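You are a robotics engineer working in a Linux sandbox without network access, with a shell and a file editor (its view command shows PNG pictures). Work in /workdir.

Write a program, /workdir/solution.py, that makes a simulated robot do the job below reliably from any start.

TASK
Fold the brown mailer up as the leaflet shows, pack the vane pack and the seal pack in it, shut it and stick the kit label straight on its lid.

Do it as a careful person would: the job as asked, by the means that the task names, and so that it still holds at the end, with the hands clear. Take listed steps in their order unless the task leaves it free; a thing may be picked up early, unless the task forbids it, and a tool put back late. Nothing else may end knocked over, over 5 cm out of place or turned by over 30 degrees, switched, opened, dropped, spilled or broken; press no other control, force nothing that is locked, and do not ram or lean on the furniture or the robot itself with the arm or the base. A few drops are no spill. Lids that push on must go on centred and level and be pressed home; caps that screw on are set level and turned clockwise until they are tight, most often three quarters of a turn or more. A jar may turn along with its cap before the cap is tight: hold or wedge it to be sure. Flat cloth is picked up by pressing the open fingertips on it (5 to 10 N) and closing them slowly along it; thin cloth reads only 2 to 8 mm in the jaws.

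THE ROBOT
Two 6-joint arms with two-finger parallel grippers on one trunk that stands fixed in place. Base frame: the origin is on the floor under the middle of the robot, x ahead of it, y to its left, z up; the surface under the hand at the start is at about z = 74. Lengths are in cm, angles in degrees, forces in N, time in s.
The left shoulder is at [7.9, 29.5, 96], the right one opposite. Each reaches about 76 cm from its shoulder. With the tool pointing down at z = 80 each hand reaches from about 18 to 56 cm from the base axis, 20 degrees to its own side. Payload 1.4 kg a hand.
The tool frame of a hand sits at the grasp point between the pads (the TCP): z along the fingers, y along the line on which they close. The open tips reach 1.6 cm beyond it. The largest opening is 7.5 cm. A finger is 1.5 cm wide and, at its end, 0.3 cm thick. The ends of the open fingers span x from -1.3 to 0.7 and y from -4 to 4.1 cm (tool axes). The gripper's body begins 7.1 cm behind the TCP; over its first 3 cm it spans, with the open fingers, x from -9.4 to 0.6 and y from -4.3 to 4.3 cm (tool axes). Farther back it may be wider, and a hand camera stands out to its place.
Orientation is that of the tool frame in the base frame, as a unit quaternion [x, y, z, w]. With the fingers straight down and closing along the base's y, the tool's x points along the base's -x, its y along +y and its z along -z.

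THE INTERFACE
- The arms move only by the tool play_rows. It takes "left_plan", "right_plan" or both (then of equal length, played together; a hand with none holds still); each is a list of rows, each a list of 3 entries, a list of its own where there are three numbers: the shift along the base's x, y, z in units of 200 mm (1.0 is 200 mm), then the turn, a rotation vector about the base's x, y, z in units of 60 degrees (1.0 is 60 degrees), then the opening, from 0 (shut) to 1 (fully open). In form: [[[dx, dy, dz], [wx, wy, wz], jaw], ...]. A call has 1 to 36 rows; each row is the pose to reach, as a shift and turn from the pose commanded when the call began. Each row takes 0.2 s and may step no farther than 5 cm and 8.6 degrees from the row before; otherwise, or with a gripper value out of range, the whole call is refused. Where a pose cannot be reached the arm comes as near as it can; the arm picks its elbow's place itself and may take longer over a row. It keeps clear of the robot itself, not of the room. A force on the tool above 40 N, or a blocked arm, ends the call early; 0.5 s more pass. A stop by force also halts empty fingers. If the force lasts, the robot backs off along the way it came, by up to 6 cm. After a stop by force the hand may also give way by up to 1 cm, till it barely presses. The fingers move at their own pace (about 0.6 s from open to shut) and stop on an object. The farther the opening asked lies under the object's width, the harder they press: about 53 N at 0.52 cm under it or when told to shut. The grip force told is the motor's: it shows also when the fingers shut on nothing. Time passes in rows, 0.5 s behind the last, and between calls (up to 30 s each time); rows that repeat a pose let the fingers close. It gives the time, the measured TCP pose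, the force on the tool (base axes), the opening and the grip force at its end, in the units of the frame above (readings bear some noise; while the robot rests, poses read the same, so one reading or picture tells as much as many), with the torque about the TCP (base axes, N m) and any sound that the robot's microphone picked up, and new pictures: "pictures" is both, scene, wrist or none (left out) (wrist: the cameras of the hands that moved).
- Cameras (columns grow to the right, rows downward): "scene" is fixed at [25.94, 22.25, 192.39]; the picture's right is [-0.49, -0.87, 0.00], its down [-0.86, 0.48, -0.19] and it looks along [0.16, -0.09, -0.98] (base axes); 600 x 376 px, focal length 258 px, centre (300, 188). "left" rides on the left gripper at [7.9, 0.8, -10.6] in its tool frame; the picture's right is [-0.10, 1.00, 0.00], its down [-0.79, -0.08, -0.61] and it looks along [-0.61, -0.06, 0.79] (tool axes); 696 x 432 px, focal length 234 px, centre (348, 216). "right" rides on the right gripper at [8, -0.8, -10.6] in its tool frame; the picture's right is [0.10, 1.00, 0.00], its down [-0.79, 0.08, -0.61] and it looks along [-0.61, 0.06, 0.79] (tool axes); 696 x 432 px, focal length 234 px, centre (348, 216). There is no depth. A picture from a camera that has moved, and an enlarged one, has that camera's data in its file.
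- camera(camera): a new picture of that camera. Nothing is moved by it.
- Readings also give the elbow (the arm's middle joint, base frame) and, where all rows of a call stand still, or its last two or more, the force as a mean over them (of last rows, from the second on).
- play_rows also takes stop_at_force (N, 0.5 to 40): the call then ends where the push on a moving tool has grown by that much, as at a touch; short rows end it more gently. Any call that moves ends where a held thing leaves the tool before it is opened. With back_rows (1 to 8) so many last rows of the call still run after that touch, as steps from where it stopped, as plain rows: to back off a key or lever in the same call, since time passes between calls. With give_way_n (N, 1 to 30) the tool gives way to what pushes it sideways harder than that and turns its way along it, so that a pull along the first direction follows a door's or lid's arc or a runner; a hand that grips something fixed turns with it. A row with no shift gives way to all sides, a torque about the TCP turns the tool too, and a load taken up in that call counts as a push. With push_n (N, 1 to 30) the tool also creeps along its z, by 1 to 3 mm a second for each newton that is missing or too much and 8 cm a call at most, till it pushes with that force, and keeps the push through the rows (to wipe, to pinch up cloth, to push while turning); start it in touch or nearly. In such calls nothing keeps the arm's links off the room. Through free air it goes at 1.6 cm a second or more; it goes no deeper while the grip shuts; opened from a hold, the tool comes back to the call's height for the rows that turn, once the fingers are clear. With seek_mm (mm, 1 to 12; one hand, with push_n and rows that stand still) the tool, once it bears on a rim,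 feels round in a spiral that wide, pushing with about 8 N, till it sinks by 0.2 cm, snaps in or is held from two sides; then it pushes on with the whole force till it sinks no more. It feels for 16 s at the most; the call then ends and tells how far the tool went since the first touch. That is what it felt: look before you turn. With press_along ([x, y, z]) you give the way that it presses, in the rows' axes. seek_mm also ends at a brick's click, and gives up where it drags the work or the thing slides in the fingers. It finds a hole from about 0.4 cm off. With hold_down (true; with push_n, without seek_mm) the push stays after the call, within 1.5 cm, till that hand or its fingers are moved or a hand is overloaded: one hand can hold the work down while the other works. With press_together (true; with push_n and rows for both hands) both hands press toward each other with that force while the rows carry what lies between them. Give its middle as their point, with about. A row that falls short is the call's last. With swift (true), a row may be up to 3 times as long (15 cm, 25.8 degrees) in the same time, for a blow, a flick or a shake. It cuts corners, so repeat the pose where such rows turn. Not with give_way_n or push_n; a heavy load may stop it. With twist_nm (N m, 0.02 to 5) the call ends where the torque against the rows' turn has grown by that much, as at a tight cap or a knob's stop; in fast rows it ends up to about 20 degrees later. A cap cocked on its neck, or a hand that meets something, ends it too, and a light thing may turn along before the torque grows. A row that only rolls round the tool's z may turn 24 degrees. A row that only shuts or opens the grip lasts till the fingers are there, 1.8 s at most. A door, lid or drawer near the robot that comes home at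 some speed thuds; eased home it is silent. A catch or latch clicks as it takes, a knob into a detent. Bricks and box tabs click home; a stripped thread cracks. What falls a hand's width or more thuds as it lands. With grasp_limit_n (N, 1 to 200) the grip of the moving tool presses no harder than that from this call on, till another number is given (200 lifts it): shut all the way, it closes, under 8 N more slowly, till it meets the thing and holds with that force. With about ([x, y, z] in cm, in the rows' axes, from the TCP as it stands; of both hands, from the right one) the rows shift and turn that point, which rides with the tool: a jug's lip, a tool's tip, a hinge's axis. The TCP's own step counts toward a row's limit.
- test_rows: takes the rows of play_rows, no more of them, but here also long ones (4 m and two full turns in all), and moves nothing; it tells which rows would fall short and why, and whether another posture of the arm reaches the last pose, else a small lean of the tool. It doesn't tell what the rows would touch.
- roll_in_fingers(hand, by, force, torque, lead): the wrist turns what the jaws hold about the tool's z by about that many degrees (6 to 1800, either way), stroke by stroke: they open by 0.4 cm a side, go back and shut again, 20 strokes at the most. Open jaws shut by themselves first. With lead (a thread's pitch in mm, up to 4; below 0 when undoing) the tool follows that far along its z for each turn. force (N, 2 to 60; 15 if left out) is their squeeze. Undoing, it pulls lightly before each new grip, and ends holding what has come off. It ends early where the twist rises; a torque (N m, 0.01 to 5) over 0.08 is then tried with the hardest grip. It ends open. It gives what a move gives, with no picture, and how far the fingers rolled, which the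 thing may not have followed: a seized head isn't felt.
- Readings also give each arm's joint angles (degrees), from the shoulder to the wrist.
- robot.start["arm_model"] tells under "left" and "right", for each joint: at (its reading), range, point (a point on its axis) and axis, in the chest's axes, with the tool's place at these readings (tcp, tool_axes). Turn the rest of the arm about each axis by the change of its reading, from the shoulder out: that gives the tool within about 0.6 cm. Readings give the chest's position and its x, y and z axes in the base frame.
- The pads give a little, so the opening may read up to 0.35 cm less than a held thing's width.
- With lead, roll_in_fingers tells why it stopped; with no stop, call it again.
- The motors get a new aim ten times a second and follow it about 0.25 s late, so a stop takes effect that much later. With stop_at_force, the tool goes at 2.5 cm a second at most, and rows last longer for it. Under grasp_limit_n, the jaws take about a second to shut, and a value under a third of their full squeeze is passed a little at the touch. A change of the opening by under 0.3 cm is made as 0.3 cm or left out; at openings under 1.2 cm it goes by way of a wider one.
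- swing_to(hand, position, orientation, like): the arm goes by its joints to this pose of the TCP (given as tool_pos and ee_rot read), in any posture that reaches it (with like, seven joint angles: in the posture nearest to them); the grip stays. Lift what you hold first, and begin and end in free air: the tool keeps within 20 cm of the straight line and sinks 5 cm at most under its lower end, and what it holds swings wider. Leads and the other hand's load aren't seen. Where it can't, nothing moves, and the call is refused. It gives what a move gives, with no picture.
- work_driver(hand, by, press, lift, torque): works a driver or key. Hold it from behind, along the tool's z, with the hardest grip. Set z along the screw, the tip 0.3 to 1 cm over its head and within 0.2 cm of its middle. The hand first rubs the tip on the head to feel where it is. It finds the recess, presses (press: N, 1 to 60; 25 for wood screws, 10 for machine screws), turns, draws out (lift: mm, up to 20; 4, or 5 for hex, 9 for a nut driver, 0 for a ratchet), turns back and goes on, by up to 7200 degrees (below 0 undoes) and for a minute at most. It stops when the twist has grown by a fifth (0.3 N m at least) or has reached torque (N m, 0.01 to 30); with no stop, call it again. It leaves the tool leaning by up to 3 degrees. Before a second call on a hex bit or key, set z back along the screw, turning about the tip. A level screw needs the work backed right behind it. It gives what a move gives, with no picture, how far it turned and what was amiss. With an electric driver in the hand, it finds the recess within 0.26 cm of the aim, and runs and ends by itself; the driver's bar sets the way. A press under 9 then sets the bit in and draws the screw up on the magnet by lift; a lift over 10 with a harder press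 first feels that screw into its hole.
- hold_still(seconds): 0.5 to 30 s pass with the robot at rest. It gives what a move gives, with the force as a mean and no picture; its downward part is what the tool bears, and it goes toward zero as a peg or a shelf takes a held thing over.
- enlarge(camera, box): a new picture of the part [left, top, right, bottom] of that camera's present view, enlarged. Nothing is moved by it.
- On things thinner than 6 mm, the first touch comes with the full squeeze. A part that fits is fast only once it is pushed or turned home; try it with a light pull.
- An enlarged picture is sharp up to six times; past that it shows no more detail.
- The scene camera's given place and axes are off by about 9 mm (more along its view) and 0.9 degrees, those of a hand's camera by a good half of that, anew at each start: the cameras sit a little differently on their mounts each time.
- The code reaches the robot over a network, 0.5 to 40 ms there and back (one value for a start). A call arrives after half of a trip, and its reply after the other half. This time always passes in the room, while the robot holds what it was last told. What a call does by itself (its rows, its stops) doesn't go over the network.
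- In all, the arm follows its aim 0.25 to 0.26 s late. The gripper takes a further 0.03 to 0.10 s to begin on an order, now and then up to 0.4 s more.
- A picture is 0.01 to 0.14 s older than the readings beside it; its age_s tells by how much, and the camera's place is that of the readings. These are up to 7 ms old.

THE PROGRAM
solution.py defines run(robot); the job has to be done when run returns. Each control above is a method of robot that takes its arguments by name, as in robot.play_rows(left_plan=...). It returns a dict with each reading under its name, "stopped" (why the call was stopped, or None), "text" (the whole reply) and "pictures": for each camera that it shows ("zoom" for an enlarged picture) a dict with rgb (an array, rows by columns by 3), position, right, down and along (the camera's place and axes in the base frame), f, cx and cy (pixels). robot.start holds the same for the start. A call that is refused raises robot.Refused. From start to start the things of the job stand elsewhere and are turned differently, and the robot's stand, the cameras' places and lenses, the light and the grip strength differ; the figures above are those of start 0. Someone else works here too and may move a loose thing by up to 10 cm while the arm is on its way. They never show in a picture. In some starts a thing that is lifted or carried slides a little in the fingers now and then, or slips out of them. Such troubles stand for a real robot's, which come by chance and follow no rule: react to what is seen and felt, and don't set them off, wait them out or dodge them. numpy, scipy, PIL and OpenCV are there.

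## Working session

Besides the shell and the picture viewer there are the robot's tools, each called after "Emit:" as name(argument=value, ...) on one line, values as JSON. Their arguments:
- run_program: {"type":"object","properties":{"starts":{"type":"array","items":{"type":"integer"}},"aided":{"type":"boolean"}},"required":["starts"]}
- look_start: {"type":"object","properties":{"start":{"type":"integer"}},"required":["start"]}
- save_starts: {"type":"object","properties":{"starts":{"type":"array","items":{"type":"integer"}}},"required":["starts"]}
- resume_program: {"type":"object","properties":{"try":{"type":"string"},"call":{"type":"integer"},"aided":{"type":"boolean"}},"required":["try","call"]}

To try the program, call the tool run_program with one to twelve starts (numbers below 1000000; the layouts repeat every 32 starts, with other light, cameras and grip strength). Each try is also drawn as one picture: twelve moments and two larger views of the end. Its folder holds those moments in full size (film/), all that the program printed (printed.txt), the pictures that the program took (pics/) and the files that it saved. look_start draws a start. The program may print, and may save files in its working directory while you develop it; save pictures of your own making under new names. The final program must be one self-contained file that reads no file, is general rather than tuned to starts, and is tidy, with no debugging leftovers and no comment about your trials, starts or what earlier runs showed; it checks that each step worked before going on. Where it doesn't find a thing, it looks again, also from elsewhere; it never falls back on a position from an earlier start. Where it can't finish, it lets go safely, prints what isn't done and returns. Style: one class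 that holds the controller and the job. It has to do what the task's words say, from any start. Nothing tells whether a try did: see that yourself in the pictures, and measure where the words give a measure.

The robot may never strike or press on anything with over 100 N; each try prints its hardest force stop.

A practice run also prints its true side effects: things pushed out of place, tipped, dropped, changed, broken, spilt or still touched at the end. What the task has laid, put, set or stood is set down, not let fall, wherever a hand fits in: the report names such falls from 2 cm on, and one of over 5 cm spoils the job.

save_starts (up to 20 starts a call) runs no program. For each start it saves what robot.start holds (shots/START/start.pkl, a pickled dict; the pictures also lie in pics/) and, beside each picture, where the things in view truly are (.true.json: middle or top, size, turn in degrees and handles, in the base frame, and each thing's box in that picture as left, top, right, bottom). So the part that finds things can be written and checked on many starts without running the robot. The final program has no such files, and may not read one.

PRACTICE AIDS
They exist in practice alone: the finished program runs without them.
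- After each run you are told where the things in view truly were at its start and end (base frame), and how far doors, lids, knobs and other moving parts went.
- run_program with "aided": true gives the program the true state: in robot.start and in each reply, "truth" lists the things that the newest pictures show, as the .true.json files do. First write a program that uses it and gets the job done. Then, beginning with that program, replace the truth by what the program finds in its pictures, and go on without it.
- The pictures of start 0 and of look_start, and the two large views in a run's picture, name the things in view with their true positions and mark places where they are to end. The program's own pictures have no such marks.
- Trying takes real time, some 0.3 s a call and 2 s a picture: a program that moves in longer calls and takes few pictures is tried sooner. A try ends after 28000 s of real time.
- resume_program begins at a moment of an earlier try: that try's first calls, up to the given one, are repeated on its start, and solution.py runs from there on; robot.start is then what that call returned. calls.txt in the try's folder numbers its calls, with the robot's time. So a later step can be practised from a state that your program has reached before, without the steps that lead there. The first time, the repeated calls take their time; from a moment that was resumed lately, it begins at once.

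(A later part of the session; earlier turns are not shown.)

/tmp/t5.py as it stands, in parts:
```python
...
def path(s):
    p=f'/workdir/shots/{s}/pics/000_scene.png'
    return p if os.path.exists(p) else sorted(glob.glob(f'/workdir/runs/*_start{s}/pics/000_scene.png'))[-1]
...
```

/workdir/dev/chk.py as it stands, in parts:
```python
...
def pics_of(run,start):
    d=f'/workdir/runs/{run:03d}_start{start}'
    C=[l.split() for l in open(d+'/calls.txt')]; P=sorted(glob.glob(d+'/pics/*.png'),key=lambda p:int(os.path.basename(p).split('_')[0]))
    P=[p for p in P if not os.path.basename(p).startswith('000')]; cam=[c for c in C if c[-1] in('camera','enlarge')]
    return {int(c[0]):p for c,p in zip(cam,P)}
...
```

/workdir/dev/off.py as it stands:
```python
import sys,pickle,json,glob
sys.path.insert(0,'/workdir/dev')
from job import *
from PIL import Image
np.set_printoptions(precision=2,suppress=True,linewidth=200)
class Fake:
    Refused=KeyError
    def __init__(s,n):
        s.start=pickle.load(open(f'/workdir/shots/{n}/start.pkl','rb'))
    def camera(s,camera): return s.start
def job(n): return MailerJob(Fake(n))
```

View /workdir/runs/132_start30/film.png

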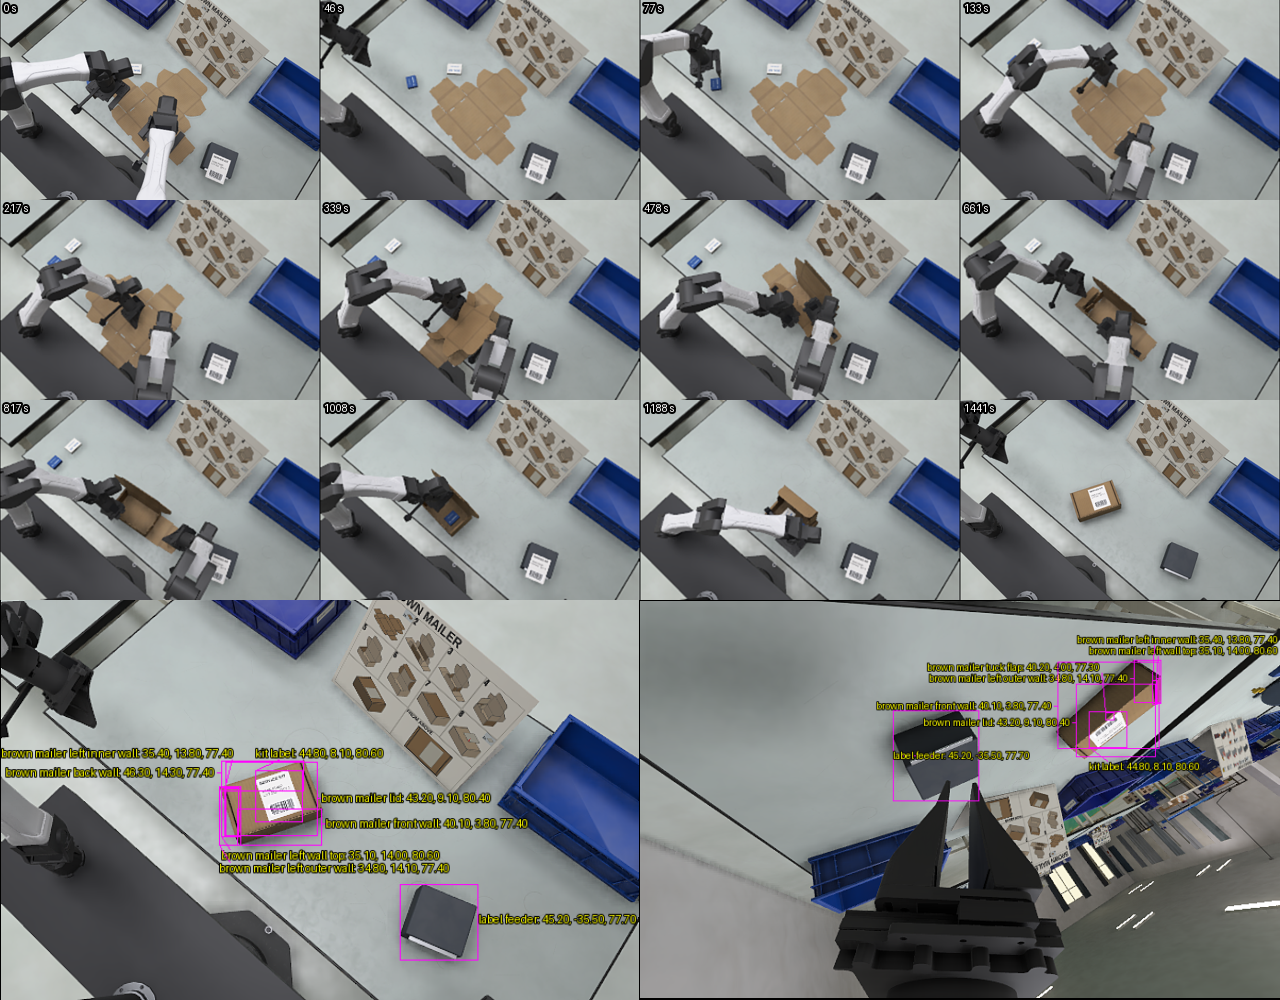

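View /workdir/runs/132_start29/film.png

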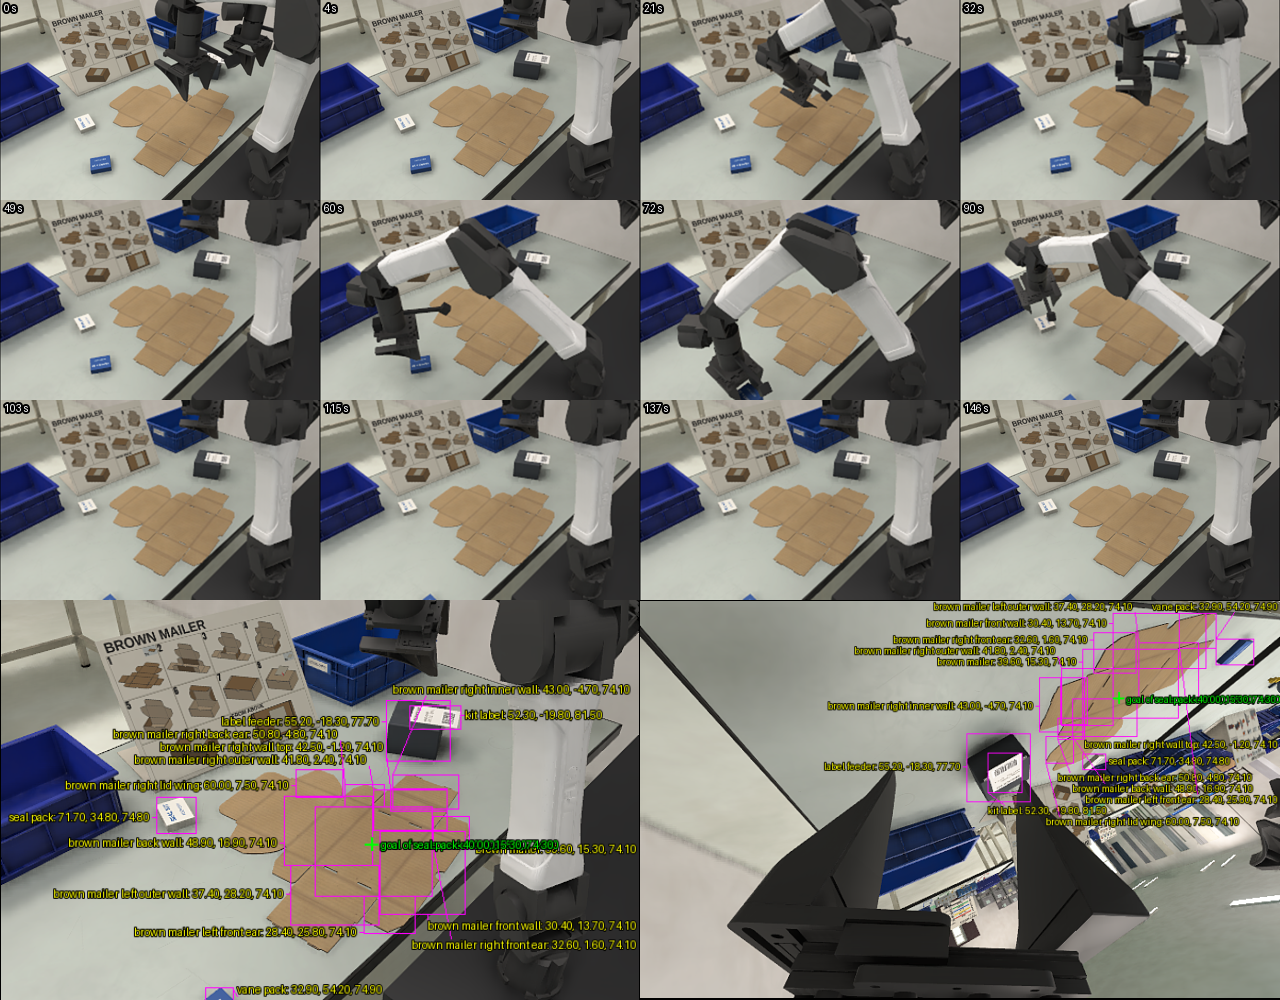

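```bash
cd /workdir; wc -l runs/132_start29/calls.txt runs/132_start30/calls.txt; cut -c1-260 runs/132_start29/calls.txt | tail -50; ls runs/132_start29/pics | grep png | tail -40
```

```text
  126 runs/132_start29/calls.txt
  737 runs/132_start30/calls.txt
  863 total
77 96.2 s play_rows
78 97.4 s play_rows
79 98.7 s play_rows
80 102.7 s play_rows
81 103.7 s hold_still
82 103.7 s camera
83 103.7 s enlarge
84 104.8 s hold_still
85 104.8 s camera
86 106.4 s play_rows
87 106.4 s enlarge
88 108.8 s play_rows
89 110.1 s play_rows
90 111.2 s play_rows
91 112.6 s play_rows
92 114.0 s play_rows
93 115.0 s hold_still
94 115.0 s camera
95 115.1 s enlarge
96 116.1 s hold_still
97 116.1 s camera
98 117.7 s play_rows
99 117.8 s enlarge
100 120.0 s play_rows
101 121.4 s play_rows
102 122.5 s play_rows
103 123.9 s play_rows
104 125.3 s play_rows
105 126.3 s hold_still
106 126.3 s camera
107 126.4 s enlarge
108 127.4 s hold_still
109 127.5 s camera
110 129.0 s play_rows
111 129.0 s enlarge
112 131.5 s play_rows
113 132.9 s play_rows
114 134.0 s play_rows
115 135.4 s play_rows
116 136.8 s play_rows
117 137.8 s hold_still
118 137.8 s camera
119 137.9 s enlarge
120 138.9 s hold_still
121 139.0 s camera
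122 140.6 s play_rows
123 142.0 s play_rows
124 143.1 s play_rows
125 144.5 s play_rows
126 145.9 s play_rows
014_left.png
016_right.png
020_left.png
022_right.png
026_left.png
028_right.png
032_left.png
034_right.png
038_left.png
040_right.png
044_left.png
045_zoom.png
046_zoom.png
047_zoom.png
048_zoom.png
050_scene.png
052_left.png
053_scene.png
055_right.png
061_left.png
075_left.png
079_left.png
080_zoom.png
082_right.png
088_left.png
097_left.png
098_zoom.png
100_right.png
102_zoom.png
111_left.png
112_zoom.png
114_right.png
116_zoom.png
124_left.png
125_zoom.png
127_right.png
130_zoom.png
138_left.png
139_zoom.png
141_right.png
```

```bash
cd /workdir; grep -n -i "stop\|thud\|crack\|heard\|left the" runs/132_start30/calls.txt | cut -c1-300 | head -40; sed -n 40,100p runs/132_start30/calls.txt | cut -c1-220
```

```text
40 49.4 s play_rows
41 49.4 s camera
42 49.7 s camera
43 50.8 s hold_still
44 50.8 s camera
45 51.8 s hold_still
46 51.8 s camera
47 56.2 s play_rows
48 57.2 s hold_still
49 58.1 s play_rows
50 59.1 s hold_still
51 59.2 s camera
52 60.9 s play_rows
53 62.3 s play_rows
54 64.2 s play_rows
55 65.7 s play_rows
56 66.8 s play_rows
57 70.9 s play_rows
58 70.9 s enlarge
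59 75.5 s play_rows
60 76.5 s hold_still
61 77.5 s play_rows
62 78.5 s hold_still
63 78.5 s camera
64 80.4 s play_rows
65 81.8 s play_rows
66 83.5 s play_rows
67 84.4 s play_rows
68 87.6 s play_rows
69 88.5 s play_rows
70 89.9 s play_rows
71 91.2 s play_rows
72 92.5 s play_rows
73 93.5 s hold_still
74 93.5 s camera
75 96.3 s play_rows
76 96.3 s enlarge
77 97.4 s hold_still
78 97.4 s camera
79 98.4 s hold_still
80 98.4 s camera
81 102.2 s play_rows
82 103.2 s hold_still
83 104.2 s play_rows
84 105.2 s hold_still
85 105.2 s camera
86 107.0 s play_rows
87 108.4 s play_rows
88 110.1 s play_rows
89 111.0 s play_rows
90 114.0 s play_rows
91 114.9 s play_rows
92 116.3 s play_rows
93 117.6 s play_rows
94 118.9 s play_rows
95 119.9 s hold_still
96 119.9 s camera
97 123.0 s play_rows
98 123.0 s enlarge
99 124.0 s hold_still
100 124.1 s camera
```

```bash
cd /workdir; cat dev/chk.py; ls runs/132_start30/pics | grep png | tr '\n' ' '; ls runs/132_start30/film; cat mont.py
```

```text
import sys,pickle,glob; sys.path.insert(0,'/workdir/dev')
from off import *
from job import *
np.set_printoptions(precision=2,suppress=True,linewidth=200)
import __main__
class Refused(Exception): pass
__main__.Refused=Refused
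def load(run,name,start=5):
    j=job(start); st=pickle.load(open(glob.glob(f'/workdir/runs/{run:03d}_start{start}/ck_{name}.pkl')[0],'rb'))[0]
    j.__dict__.update(st); j.goal={h:Pose(*v) for h,v in j.goal.items()}; j.map_room(); j.note=lambda *a,**k:None
    return j
def setup(j,box=None,**ang):
    if box is not None: j.model['box']=np.array(box,float)
    for k,v in ang.items():
        for n in PANELS:
            if n==k.replace('_',' ') or n.endswith(' '+k.replace('_',' ')): j.model[n]=np.array([float(v)])
def dense(j,names):
    pts=[];fr=j.panel_frames()
    for i,(n,p) in enumerate(PANELS.items()):
        if n in names:
            o=np.array(p.outline,np.float32); g=np.stack(np.meshgrid(np.arange(-24,24,.5),np.arange(-14,31,.5)),-1).reshape(-1,2)
            g=[(x,y,.15) for x,y in g if cv2.pointPolygonTest(o,(float(x),float(y)),False)>=0]
            pts.append(np.array(g)@fr[0][i].T+fr[1][i])
    return np.concatenate(pts)
def check(j,f,obst=(),verbose=True):
    seq=j.rehearse(f); cur={}; out=[]
    P=dense(j,obst) if obst else None
    for h,p in seq:
        cur[h]=Pose(*j.forward(h,j.posture(h,p)+j.model[h][:6])[:2],p.jaw,p.force); g=j.gap(*[j.balls(k,cur[k]) for k in HANDS]) if len(cur)==2 else 99
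        c,r=j.balls(h,p); o=j.gap((c,r),(P,np.zeros(len(P)))) if obst else 99
        out.append((j.margin(h,p),g,(j.room_at(c)-r).min(),o,(c[6:,2]-r[6:]).min()-TABLE))
        if verbose: print(h[0],j.in_box(j.tip_of(p)),'margin gap room card table',np.array(out[-1]),j.posture(h,p).round())
    return np.min(out,0)
BN=['f1','f2','f3','g1','g2','g3','body','fin','cam','mount','wrist','motor','fa1','fa2','fa3']
def worst(j,f,obst=()):
    seq=j.rehearse(f); cur={}; W={}
    P=dense(j,obst) if obst else None
    def put(k,v,h,p,b=''):
        if k not in W or v<W[k][0]: W[k]=(v,f"{h[0]}{j.in_box(j.tip_of(p)).round().astype(int)}{b}")
    for h,p in seq:
        cur[h]=Pose(*j.forward(h,j.posture(h,p)+j.model[h][:6])[:2],p.jaw,p.force)
        if len(cur)==2:
            A,B=[j.balls(k,cur[k]) for k in HANDS]; G=np.linalg.norm(A[0][:,None]-B[0],axis=2)-A[1][:,None]-B[1]; i,k=np.unravel_index(G.argmin(),G.shape); put('gap',G.min(),h,p,BN[i]+'/'+BN[k])
        c,r=j.balls(h,p); put('margin',j.margin(h,p),h,p); v=j.room_at(c)-r; put('room',v.min(),h,p,BN[v.argmin()])
        if obst: v=KDTree(P).query(c)[0]-r; put('card_'+h[0],v.min(),h,p,BN[v.argmin()])
        v=c[6:,2]-r[6:]-TABLE; put('table',v.min(),h,p,BN[6+v.argmin()])
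    return ' | '.join(f'{k} {v:.1f} {s}' for k,(v,s) in W.items())
def hand_pts(jaw=0):
    P=[]
    for d in np.arange(0,8.8,.7):
        for x in np.arange(0.7,-0.76-0.95*d,-.7):
            for s in(-1,1): P.append((x,s*(jaw*3.75+.3+.21*d),1.6-d))
    for d in (8.7,10.2,11.7):
        for x in np.linspace(-9.4,.6,11):
            for y in np.linspace(-4.6,4.6,9): P.append((x,y,1.6-d))
    for d in (13,15,17):
        for x in np.linspace(-8,-.8,6):
            for y in (-3.5,0,3.5): P.append((x,y,1.6-d))
    return np.array(P)
HP=hand_pts()
def clear(j,h,p,tree):
    c,r=j.balls(h,p); Q=p.point+(HP if p.jaw==0 else hand_pts(p.jaw))@p.axes.T
    return min(tree.query(Q)[0].min(),(tree.query(c[8:])[0]-r[8:]).min()), min(Q[Q.shape[0]//3:,2].min()-TABLE,(c[8:,2]-r[8:]).min()-TABLE)
import json,os
from PIL import Image
def pics_of(run,start):
    d=f'/workdir/runs/{run:03d}_start{start}'
    C=[l.split() for l in open(d+'/calls.txt')]; P=sorted(glob.glob(d+'/pics/*.png'),key=lambda p:int(os.path.basename(p).split('_')[0]))
    P=[p for p in P if not os.path.basename(p).startswith('000')]; cam=[c for c in C if c[-1] in('camera','enlarge')]
    return {int(c[0]):p for c,p in zip(cam,P)}
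def getpic(j,p,camera='scene'):
    d=json.load(open(p[:-4]+'.json')); return j.prepared(camera,dict(d,rgb=np.array(Image.open(p).convert('RGB'))))
def ld(run,start,name):
    j=job(start%32); st=pickle.load(open(f'/workdir/runs/{run:03d}_start{start}/ck_{name}.pkl','rb'))[0]
    j.__dict__.update(st); j.goal={h:Pose(*v) for h,v in j.goal.items()}; j.map_room(); j.note=lambda *a,**k:None
    return j
def handpic(j,start,p,hand):
    s=pickle.load(open(f'/workdir/shots/{start}/start.pkl','rb')); c=s['pictures'][hand]; A=lambda d:np.column_stack([d['right'],d['down'],d['along']])
    R0=Rotation.from_quat(s[hand+'_ee_rot']).as_matrix(); rel=R0.T@A(c); off=R0.T@(np.array(c['position'])-s[hand+'_tool_pos'])
    pic=getpic(j,p,hand); R=Rotation.from_matrix(A(pic)@rel.T).as_matrix(); pic['hand']=(np.array(pic['position'])-R@off,R); return pic
000_left.png 000_right.png 000_scene.png 002_scene.png 003_scene.png 004_zoom.png 007_left.png 009_right.png 013_left.png 015_right.png 019_left.png 021_right.png 025_left.png 027_right.png 031_left.png 033_right.png 037_left.png 039_right.png 042_zoom.png 043_zoom.png 044_zoom.png 045_zoom.png 047_scene.png 048_scene.png 050_left.png 052_right.png 058_left.png 067_zoom.png 073_left.png 087_left.png 089_zoom.png 091_left.png 093_right.png 099_left.png 112_left.png 115_zoom.png 117_left.png 119_right.png 122_zoom.png 131_zoom.png 134_left.png 136_right.png 139_zoom.png 148_zoom.png 150_left.png 152_right.png 155_zoom.png 164_zoom.png 166_left.png 168_right.png 170_zoom.png 189_zoom.png 191_left.png 193_right.png 196_zoom.png 245_zoom.png 247_left.png 249_right.png 251_zoom.png 259_zoom.png 261_left.png 263_right.png 265_zoom.png 275_zoom.png 277_left.png 279_right.png 282_zoom.png 294_zoom.png 297_left.png 299_right.png 301_zoom.png 318_zoom.png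 320_left.png 322_right.png 324_zoom.png 332_zoom.png 334_left.png 336_right.png 338_zoom.png 373_zoom.png 375_left.png 377_right.png 380_zoom.png 420_zoom.png 422_left.png 424_right.png 426_zoom.png 434_zoom.png 436_left.png 438_right.png 440_zoom.png 475_zoom.png 477_left.png 479_right.png 481_zoom.png 490_zoom.png 492_left.png 494_right.png 496_zoom.png 535_zoom.png 537_left.png 539_right.png 540_zoom.png 541_zoom.png 546_left.png 550_zoom.png 558_zoom.png 560_left.png 562_right.png 563_zoom.png 564_zoom.png 565_zoom.png 570_left.png 574_zoom.png 583_zoom.png 585_left.png 587_right.png 588_zoom.png 590_zoom.png 607_zoom.png 609_left.png 611_right.png 613_zoom.png 630_zoom.png 632_left.png 634_right.png 636_zoom.png 645_zoom.png 647_left.png 649_right.png 651_zoom.png 668_zoom.png 670_left.png 672_right.png 676_zoom.png 683_zoom.png 685_left.png 687_right.png 689_zoom.png 703_zoom.png 705_left.png 707_right.png 708_zoom.png 710_left.png 712_right.png 713_zoom.png 715_zoom.png 723_zoom.png 725_left.png 727_right.png 729_zoom.png 737_zoom.png 739_left.png 742_right.png 746_zoom.png 753_zoom.png 754_zoom.png 757_zoom.png 758_zoom.png 767_zoom.png 769_left.png 771_right.png 772_zoom.png 791_zoom.png 793_left.png 795_right.png 796_zoom.png 00_0s.png
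01_46s.png
02_77s.png
03_133s.png
04_217s.png
05_339s.png
06_478s.png
07_661s.png
08_817s.png
09_1008s.png
10_1188s.png
11_1441s.png
import sys,glob
from PIL import Image,ImageDraw
def mont(fs,cols=3,scale=1.0,out='m.png'):
    ims=[Image.open(f).convert('RGB') for f in fs]
    ims=[im.resize((int(im.width*scale),int(im.height*scale)),Image.LANCZOS) for im in ims]
    w=max(i.width for i in ims);h=max(i.height for i in ims)
    W=Image.new('RGB',(w*cols,h*((len(ims)+cols-1)//cols)))
    for i,im in enumerate(ims):
        ImageDraw.Draw(im).text((3,3),fs[i].split('/')[-1],fill=(255,0,0))
        W.paste(im,(w*(i%cols),h*(i//cols)))
    W.save(out)
if __name__=='__main__':
    mont(sys.argv[3:],int(sys.argv[1]),float(sys.argv[2]))
```

```bash
cd /workdir; P=runs/132_start29/pics; python mont.py 2 1 $P/079_left.png $P/088_left.png $P/097_left.png $P/098_zoom.png
```

```text
(no output)
```

View /workdir/m.png

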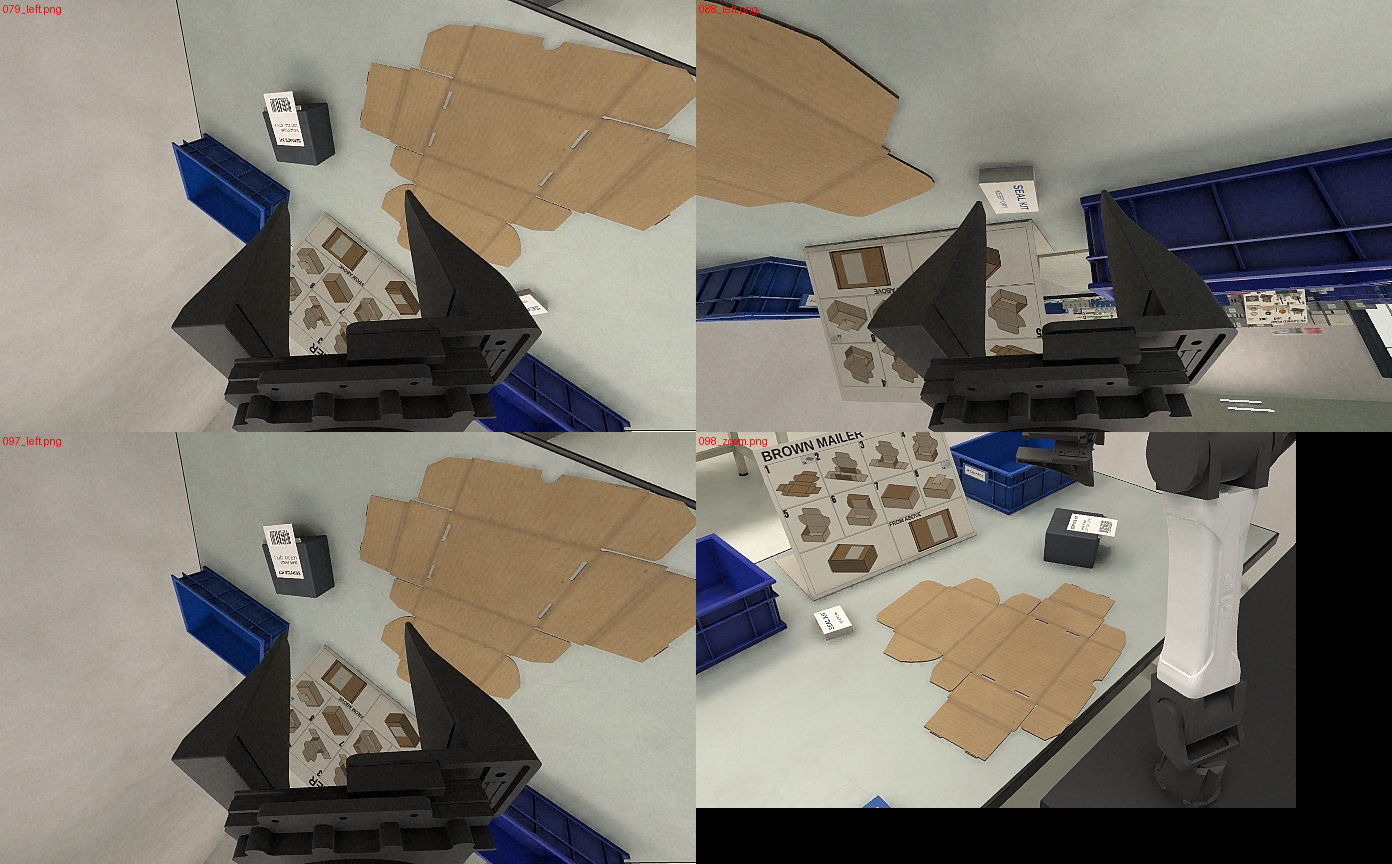

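Emit:
save_starts(starts=[28,29,30])

```text
shots/28: start.pkl, pics/000_scene.true.json, pics/000_right.true.json, pics/000_left.true.json
shots/29: start.pkl, pics/000_scene.true.json, pics/000_right.true.json, pics/000_left.true.json
shots/30: start.pkl, pics/000_scene.true.json, pics/000_right.true.json, pics/000_left.true.json
```

```bash
cd /workdir; P=runs/132_start30/pics; python mont.py 3 0.8 $P/058_left.png $P/073_left.png $P/087_left.png $P/099_left.png $P/112_left.png $P/546_left.png $P/570_left.png $P/583_zoom.png $P/588_zoom.png; sed -n 490,545p runs/132_start30/calls.txt | tr '\n' ';'; python - <<'E'
import sys; sys.path.insert(0,'dev')
from chk import *
print({k:v.split('/')[-1] for k,v in pics_of(132,30).items() if 40<k<110 or 480<k<560})
E
```

```text
490 963.4 s hold_still;491 964.4 s play_rows;492 965.4 s hold_still;493 965.4 s camera;494 967.3 s play_rows;495 968.6 s play_rows;496 970.4 s play_rows;497 970.4 s enlarge;498 971.4 s play_rows;499 977.4 s play_rows;500 979.0 s play_rows;501 980.3 s play_rows;502 981.6 s play_rows;503 983.4 s play_rows;504 988.4 s play_rows;505 988.4 s enlarge;506 989.4 s hold_still;507 989.4 s camera;508 990.5 s hold_still;509 990.5 s camera;510 991.1 s enlarge;511 991.1 s enlarge;512 991.1 s enlarge;513 993.9 s play_rows;514 994.9 s hold_still;515 995.9 s play_rows;516 996.9 s hold_still;517 996.9 s camera;518 998.7 s play_rows;519 1000.1 s play_rows;520 1001.8 s play_rows;521 1001.8 s enlarge;522 1002.8 s play_rows;523 1008.1 s play_rows;524 1009.6 s play_rows;525 1010.9 s play_rows;526 1012.3 s play_rows;527 1014.0 s play_rows;528 1017.6 s play_rows;529 1017.6 s enlarge;530 1018.7 s hold_still;531 1018.7 s camera;532 1019.7 s hold_still;533 1019.8 s camera;534 1020.2 s enlarge;535 1027.9 s play_rows;536 1027.9 s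 enlarge;537 1029.0 s hold_still;538 1029.9 s play_rows;539 1031.0 s play_rows;540 1032.8 s play_rows;541 1033.9 s play_rows;542 1035.0 s play_rows;543 1037.2 s play_rows;544 1040.1 s play_rows;545 1045.6 s hold_still;{41: '047_scene.png', 42: '048_scene.png', 44: '050_left.png', 46: '052_right.png', 51: '058_left.png', 58: '067_zoom.png', 63: '073_left.png', 74: '087_left.png', 76: '089_zoom.png', 78: '091_left.png', 80: '093_right.png', 85: '099_left.png', 96: '112_left.png', 98: '115_zoom.png', 100: '117_left.png', 102: '119_right.png', 104: '122_zoom.png', 482: '535_zoom.png', 484: '537_left.png', 486: '539_right.png', 487: '540_zoom.png', 488: '541_zoom.png', 493: '546_left.png', 497: '550_zoom.png', 505: '558_zoom.png', 507: '560_left.png', 509: '562_right.png', 510: '563_zoom.png', 511: '564_zoom.png', 512: '565_zoom.png', 517: '570_left.png', 521: '574_zoom.png', 529: '583_zoom.png', 531: '585_left.png', 533: '587_right.png', 534: '588_zoom.png', 536: '590_zoom.png', 552: '607_zoom.png', 554: '609_left.png', 556: '611_right.png', 558: '613_zoom.png'}
```

View /workdir/m.png

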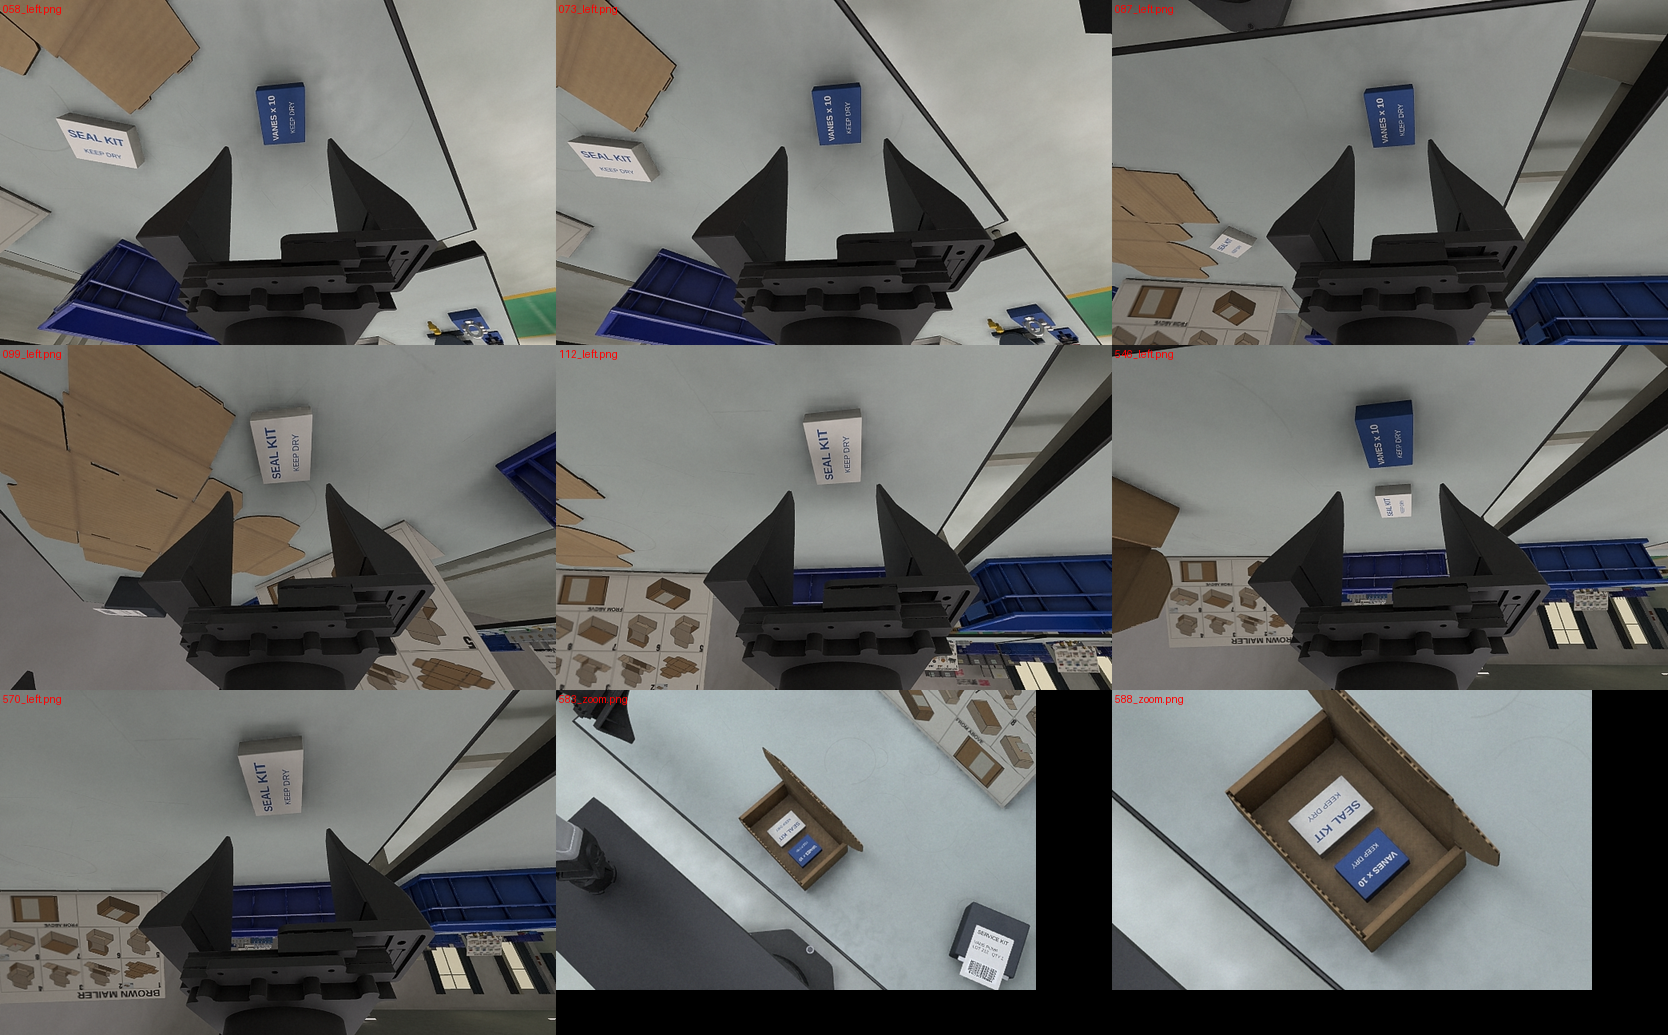

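```bash
cd /workdir; cp solution.py /tmp/solution_keep.py; cat > solution.py <<'E'
def run(robot):
    s = robot.start
    print({k: s[k] for k in ('clock', 'left_grip_width', 'left_grasp_force', 'left_tool_pos', 'left_contact_force')})
    print(s['text'][:900])
E
```

```text
(no output)
```

Emit:
resume_program(try="132_start30", call=88)

```text
start 30: the program ran to its end; ended at 110 s after 0 calls; force stops 0; side effects: sk seals is still touched; picture: runs/134_start30/film.png
truly, at the start (base frame, cm): brown mailer middle [41.8, -0.8, 74.1], turned -98.0 degrees; vane pack middle [37.5, 32.4, 74.9], turned -126.0 degrees; brown mailer inside top [42.1, -0.9, 74.3], turned -98.0 degrees; seal pack middle [55.6, 21.2, 74.8], turned 126.0 degrees; kit label middle [42.0, -36.4, 81.5], turned -73.0 degrees; brown mailer right front ear middle [30.9, -11.7, 74.1], turned to -0.0 degrees (shut 90.0, open 0.0); brown mailer left front ear middle [34.2, 12.5, 74.1], turned to -0.0 degrees (shut 90.0, open 0.0); brown mailer right outer wall middle [40.0, -13.8, 74.1], turned to 0.0 degrees (shut 90.0, open 0.0); brown mailer right wall top middle [39.5, -17.4, 74.1], turned to 0.0 degrees (shut 90.0, open 0.0); brown mailer right inner wall middle [39.1, -20.9, 74.1], turned to 0.0 degrees (shut 90.0, open 0.0); brown mailer left outer wall middle [43.5, 12.1, 74.1], turned to 0.0 degrees (shut 90.0, open 0.0); brown mailer front wall middle [32.5, 0.4, 74.1], turned to 0.0 degrees (shut 90.0, open 0.0); brown mailer left wall top middle [44.0, 15.7, 74.1], turned to 0.0 degrees (shut 90.0, open 0.0); brown mailer left inner wall middle [44.4, 19.2, 74.1], turned to 0.0 degrees (shut 90.0, open 0.0); brown mailer right back ear middle [49.3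, -14.2, 74.1], turned to 0.0 degrees (shut 90.0, open 0.0); brown mailer left back ear middle [52.6, 10.1, 74.1], turned to 0.0 degrees (shut 90.0, open 0.0)
truly, at the end (base frame, cm): brown mailer middle [41.8, -0.8, 74.1], turned -98.0 degrees; vane pack middle [33.3, 53.7, 74.9], turned -179.0 degrees; brown mailer inside top [42.1, -0.9, 74.3], turned -98.0 degrees; seal pack middle [55.6, 21.2, 74.9], turned 126.0 degrees; kit label middle [42.0, -36.4, 81.5], turned -73.0 degrees; brown mailer left inner wall middle [44.4, 19.2, 74.1], turned to 0.0 degrees (shut 90.0, open 0.0); brown mailer left back ear middle [52.6, 10.1, 74.1], turned to 0.0 degrees (shut 90.0, open 0.0); brown mailer left wall top middle [44.0, 15.7, 74.1], turned to 0.0 degrees (shut 90.0, open 0.0); brown mailer left outer wall middle [43.5, 12.1, 74.1], turned to 0.0 degrees (shut 90.0, open 0.0); brown mailer left lid wing middle [61.8, 7.7, 74.1], turned to 0.0 degrees (shut 90.0, open 0.0); brown mailer left front ear middle [34.2, 12.5, 74.1], turned to -0.0 degrees (shut 90.0, open 0.0); brown mailer back wall middle [51.1, -2.1, 74.1], turned to -0.0 degrees (shut 90.0, open 0.0); brown mailer lid middle [60.2, -3.3, 74.1], turned to -0.0 degrees (shut 90.0, open 0.0); label feeder middle [45.2, -35.5, 77.7], turned -73.0 degrees; brown mailer tuck flap middle [69.0, -4.5, 74.1], turned to -0.0 degrees (shut 90.0, open 0.0); brown mailer front wall middle [32.5, 0.4, 74.1], turned to 0.0 degrees (shut 90.0, open 0.0)
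truly, parts that move: brown mailer right front ear turns from 90 (shut) to 0 (open) degrees: -0 at the start, -0 to -0 on the way, -0 at the end; brown mailer left front ear turns from 90 (shut) to 0 (open) degrees: -0 at the start, -0 to -0 on the way, -0 at the end; brown mailer right outer wall turns from 90 (shut) to 0 (open) degrees: 0 at the start, 0 to 0 on the way, 0 at the end; brown mailer right wall top turns from 90 (shut) to 0 (open) degrees: 0 at the start, 0 to 0 on the way, 0 at the end; brown mailer right inner wall turns from 90 (shut) to 0 (open) degrees: 0 at the start, 0 to 0 on the way, 0 at the end; brown mailer left outer wall turns from 90 (shut) to 0 (open) degrees: 0 at the start, 0 to 0 on the way, 0 at the end; brown mailer front wall turns from 90 (shut) to 0 (open) degrees: 0 at the start, 0 to 0 on the way, 0 at the end; brown mailer left wall top turns from 90 (shut) to 0 (open) degrees: 0 at the start, 0 to 0 on the way, 0 at the end
{'clock': 110.1, 'left_grip_width': 4.71, 'left_grasp_force': 55.1, 'left_tool_pos': [55.44, 21.67, 76.1], 'left_contact_force': [2.6, 0.0, 1.6]}
clock: 110.1
left_tool_pos: [55.44, 21.67, 76.1]
left_ee_rot: [0.471, 0.869, -0.062, 0.139]
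left_contact_force: [2.6, 0.0, 1.6]
left_mean force: [-0.28, -0.14, 0.69]
left_ft_torque: [0.06, -0.02, 0.01]
left_grip_width: 4.71
left_grasp_force: 55.1
left_joint angles: [9.2, 57.8, 0.0, 68.3, 41.0, 78.1, -46.3]
left_elbow: [30.0, 26.09, 110.11]
right_tool_pos: [28.17, -42.48, 96.28]
right_ee_rot: [0.003, 0.966, 0.228, 0.126]
right_contact_force: [1.5, -0.7, 0.0]
right_mean force: [0.81, -0.33, 0.03]
right_ft_torque: [-0.03, -0.02, 0.0]
right_grip_width: 7.5
right_grasp_force: 0.0
right_joint angles: [-41.9, 8.6, 0.0, 102.1, 76.6, 60.7, -43.5]
right_elbow: [10.39, -33.98, 122.11]
left joints allow a turn about the tool's z of: [70.0, -170.0]
chest position: [0.01, -0.02, 96.01]
chest axes: [[1.0, 0.0, 0.0], [0.0, 1.0, 0.0], [0.0, 0.0, 1.0]]
```

```bash
cd /workdir; cp /tmp/solution_keep.py solution.py; grep -rh "gripped" runs/*/out.txt | cut -c1-250 | tail -30
```

```text
1031 #578 gripped flap=15? lw=1 box [37.1, 9.7] -95.0 tilt 0 l [-44.53  -0.73   0.65] want [-44.35  -0.76   0.5 ] F [-0.29  1.08  1.9 ] w 4.75
78 #60 gripped  box [36.6, 15.4] -96.0 tilt 0 l [-26.69   9.47   0.41] want [-26.76   9.59   0.5 ] F [ 0.3   1.04 -0.1 ] w 4.96
107 #84 gripped  box [36.6, 15.4] -96.0 tilt 0 l [-22.55 -11.29   0.5 ] want [-22.6  -11.18   0.5 ] F [-0.08 -0.21  0.5 ] w 4.54
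1029 #566 gripped flap=15? lw=1 rw=-1 box [40.8, 0.1] -90.0 tilt 0 l [-53.75  -0.61   0.68] want [-53.63  -0.84   0.5 ] F [-1.4  0.2  2.2] w 4.56
Trouble with packing the vane pack: the vane pack cannot be gripped.
Trouble with packing the vane pack: the vane pack cannot be gripped.
Trouble with packing the vane pack: the vane pack cannot be gripped.
Trouble with packing the vane pack: the vane pack cannot be gripped.
Trouble with packing the vane pack: the vane pack cannot be gripped.
69 #54 gripped  box [42.7, 1.8] 40.0 tilt 0 l [23.53 36.77  0.57] want [23.59 36.81  0.5 ] F [-0.16  0.91  1.7 ] w 4.96
96 #78 gripped  box [42.7, 1.8] 40.0 tilt 0 l [30.74 25.27  0.42] want [30.8  25.21  0.5 ] F [ 2.53 -1.18  0.8 ] w 4.56
927 #510 gripped flap=13 lw=1 rw=1? box [39.2, 20.4] -71.0 tilt 0 l [-31.91  11.85   0.62] want [-31.63  11.69   0.5 ] F [-0.16 -0.16  2.  ] w 4.56
Trouble with packing the seal pack: the seal pack cannot be gripped.
1087 #637 gripped flap=13 lw=1 rw=1? box [39.2, 20.4] -71.0 tilt 0 l [-35.9    0.75   0.69] want [-35.49   0.48   0.5 ] F [-0.34  0.54  1.8 ] w 4.96
62 #50 gripped  box [46.4, -2.4] 102.0 tilt 0 l [ 36.09 -21.09   0.54] want [ 36.08 -21.05   0.5 ] F [0.6  2.84 0.8 ] w 4.95
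92 #74 gripped  box [46.4, -2.4] 102.0 tilt 0 l [32.05  6.86  0.4 ] want [31.9   6.67  0.5 ] F [-0.45  0.3   0.7 ] w 4.55
1029 #581 gripped flap=15? box [39.0, 0.4] -95.0 tilt 0 l [-53.43  -3.96   0.47] want [-53.43  -3.98   0.5 ] F [0.  0.  1.1] w 4.55
1064 #607 gripped flap=15? box [39.0, 0.4] -95.0 tilt 0 l [-52.34 -16.32   0.49] want [-52.36 -16.24   0.5 ] F [-2.22  0.1   1.  ] w 4.98
66 #50 gripped  box [34.0, -7.3] -105.0 tilt 0 l [-35.52  -7.48   0.47] want [-35.37  -7.52   0.5 ] F [0.   1.96 1.  ] w 4.55
99 #74 gripped  box [34.0, -7.3] -105.0 tilt 0 l [-28.3    8.14   0.57] want [-28.32   8.11   0.5 ] F [-0.43  2.06  1.4 ] w 4.96
969 #536 gripped flap=16? lw=1? rw=-1 box [39.4, 2.2] -95.0 tilt 0 l [-50.91 -15.56   0.47] want [-50.74 -15.49   0.5 ] F [ 1.39 -1.09  1.2 ] w 4.55
1004 #562 gripped flap=16? lw=1 rw=-1 box [39.5, 2.1] -94.0 tilt 0 l [-51.75  -5.39   0.5 ] want [-51.6   -5.34   0.5 ] F [-0.47 -0.44  1.5 ] w 4.92
66 #52 gripped  box [34.9, -3.1] -86.0 tilt 0 l [-41.93  -3.74   0.29] want [-41.95  -3.4    0.5 ] F [0.11 0.19 1.5 ] w 4.57
96 #76 gripped  box [34.9, -3.1] -86.0 tilt 0 l [-28.01  26.05   0.34] want [-27.88  26.38   0.5 ] F [-0.23 -0.39  0.8 ] w 4.82
1030 #580 gripped flap=13? rw=-1 box [37.0, 8.3] -95.0 tilt 0 l [-45.02 -12.17   0.72] want [-45.02 -12.36   0.5 ] F [ 0.99 -1.12  5.3 ] w 4.55
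1067 #609 gripped flap=13? rw=-1 box [37.0, 8.3] -95.0 tilt 0 l [-46.12  -0.43   0.68] want [-46.09  -0.59   0.5 ] F [-0.41  0.17  2.3 ] w 4.75
65 #52 gripped  box [37.9, 6.2] -164.0 tilt 0 l [ -8.36 -34.96   0.46] want [ -8.33 -34.9    0.5 ] F [-1.25 -0.37  1.5 ] w 4.55
98 #76 gripped  box [37.9, 6.2] -164.0 tilt 0 l [-24.9  -11.3    0.17] want [-25.28 -11.35   0.5 ] F [ 2.06 -1.53 -0.1 ] w 4.99
1043 #579 gripped flap=17? box [37.0, 11.8] -96.0 tilt 0 l [-40.98 -13.43   0.76] want [-41.05 -13.45   0.5 ] F [ 0.94 -0.31  3.4 ] w 4.55
1081 #608 gripped flap=17? box [37.6, 11.5] -95.0 tilt 0 l [-42.29  -3.18   0.49] want [-42.3   -3.22   0.5 ] F [0.3  0.02 2.6 ] w 4.96
```

```bash
cd /workdir; cat > solution.py <<'E'
def run(robot):
    s = robot.start
    print({k: s[k] for k in ('clock', 'left_grip_width', 'left_grasp_force', 'left_tool_pos', 'left_contact_force')})
E
```

```text
(no output)
```

Emit:
resume_program(try="132_start30", call=92)

```text
start 30: the program ran to its end; ended at 116 s after 0 calls; force stops 0; side effects: sk seals is still touched; picture: runs/135_start30/film.png
truly, at the start (base frame, cm): brown mailer middle [41.8, -0.8, 74.1], turned -98.0 degrees; vane pack middle [37.5, 32.4, 74.9], turned -126.0 degrees; brown mailer inside top [42.1, -0.9, 74.3], turned -98.0 degrees; seal pack middle [55.6, 21.2, 74.8], turned 126.0 degrees; kit label middle [42.0, -36.4, 81.5], turned -73.0 degrees; brown mailer right front ear middle [30.9, -11.7, 74.1], turned to -0.0 degrees (shut 90.0, open 0.0); brown mailer left front ear middle [34.2, 12.5, 74.1], turned to -0.0 degrees (shut 90.0, open 0.0); brown mailer right outer wall middle [40.0, -13.8, 74.1], turned to 0.0 degrees (shut 90.0, open 0.0); brown mailer right wall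 top middle [39.5, -17.4, 74.1], turned to 0.0 degrees (shut 90.0, open 0.0); brown mailer right inner wall middle [39.1, -20.9, 74.1], turned to 0.0 degrees (shut 90.0, open 0.0); brown mailer left outer wall middle [43.5, 12.1, 74.1], turned to 0.0 degrees (shut 90.0, open 0.0); brown mailer front wall middle [32.5, 0.4, 74.1], turned to 0.0 degrees (shut 90.0, open 0.0); brown mailer left wall top middle [44.0, 15.7, 74.1], turned to 0.0 degrees (shut 90.0, open 0.0); brown mailer left inner wall middle [44.4, 19.2, 74.1], turned to 0.0 degrees (shut 90.0, open 0.0); brown mailer right back ear middle [49.3, -14.2, 74.1], turned to 0.0 degrees (shut 90.0, open 0.0); brown mailer left back ear middle [52.6, 10.1, 74.1], turned to 0.0 degrees (shut 90.0, open 0.0)
truly, at the end (base frame, cm): brown mailer middle [41.8, -0.8, 74.1], turned -98.0 degrees; vane pack middle [33.3, 53.7, 74.9], turned -179.0 degrees; brown mailer inside top [42.1, -0.9, 74.3], turned -98.0 degrees; seal pack middle [45.5, 53.5, 74.9], turned -180.0 degrees; kit label middle [42.0, -36.4, 81.5], turned -73.0 degrees; label feeder middle [45.2, -35.5, 77.7], turned -73.0 degrees; brown mailer right inner wall middle [39.1, -20.9, 74.1], turned to 0.0 degrees (shut 90.0, open 0.0); brown mailer left inner wall middle [44.4, 19.2, 74.1], turned to 0.0 degrees (shut 90.0, open 0.0); brown mailer right wall top middle [39.5, -17.4, 74.1], turned to 0.0 degrees (shut 90.0, open 0.0); brown mailer left wall top middle [44.0, 15.7, 74.1], turned to 0.0 degrees (shut 90.0, open 0.0); brown mailer right front ear middle [30.9, -11.7, 74.1], turned to -0.0 degrees (shut 90.0, open 0.0); brown mailer right outer wall middle [40.0, -13.8, 74.1], turned to 0.0 degrees (shut 90.0, open 0.0); brown mailer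 left outer wall middle [43.5, 12.1, 74.1], turned to 0.0 degrees (shut 90.0, open 0.0); brown mailer right back ear middle [49.3, -14.2, 74.1], turned to 0.0 degrees (shut 90.0, open 0.0); brown mailer left front ear middle [34.2, 12.5, 74.1], turned to -0.0 degrees (shut 90.0, open 0.0); brown mailer left back ear middle [52.6, 10.1, 74.1], turned to 0.0 degrees (shut 90.0, open 0.0)
truly, parts that move: brown mailer right front ear turns from 90 (shut) to 0 (open) degrees: -0 at the start, -0 to -0 on the way, -0 at the end; brown mailer left front ear turns from 90 (shut) to 0 (open) degrees: -0 at the start, -0 to -0 on the way, -0 at the end; brown mailer right outer wall turns from 90 (shut) to 0 (open) degrees: 0 at the start, 0 to 0 on the way, 0 at the end; brown mailer right wall top turns from 90 (shut) to 0 (open) degrees: 0 at the start, 0 to 0 on the way, 0 at the end; brown mailer right inner wall turns from 90 (shut) to 0 (open) degrees: 0 at the start, 0 to 0 on the way, 0 at the end; brown mailer left outer wall turns from 90 (shut) to 0 (open) degrees: 0 at the start, 0 to 0 on the way, 0 at the end; brown mailer front wall turns from 90 (shut) to 0 (open) degrees: 0 at the start, 0 to 0 on the way, 0 at the end; brown mailer left wall top turns from 90 (shut) to 0 (open) degrees: 0 at the start, 0 to 0 on the way, 0 at the end
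{'clock': 116.3, 'left_grip_width': 4.71, 'left_grasp_force': 54.9, 'left_tool_pos': [44.65, 54.59, 76.3], 'left_contact_force': [1.2, 0.3, 2.7]}
```

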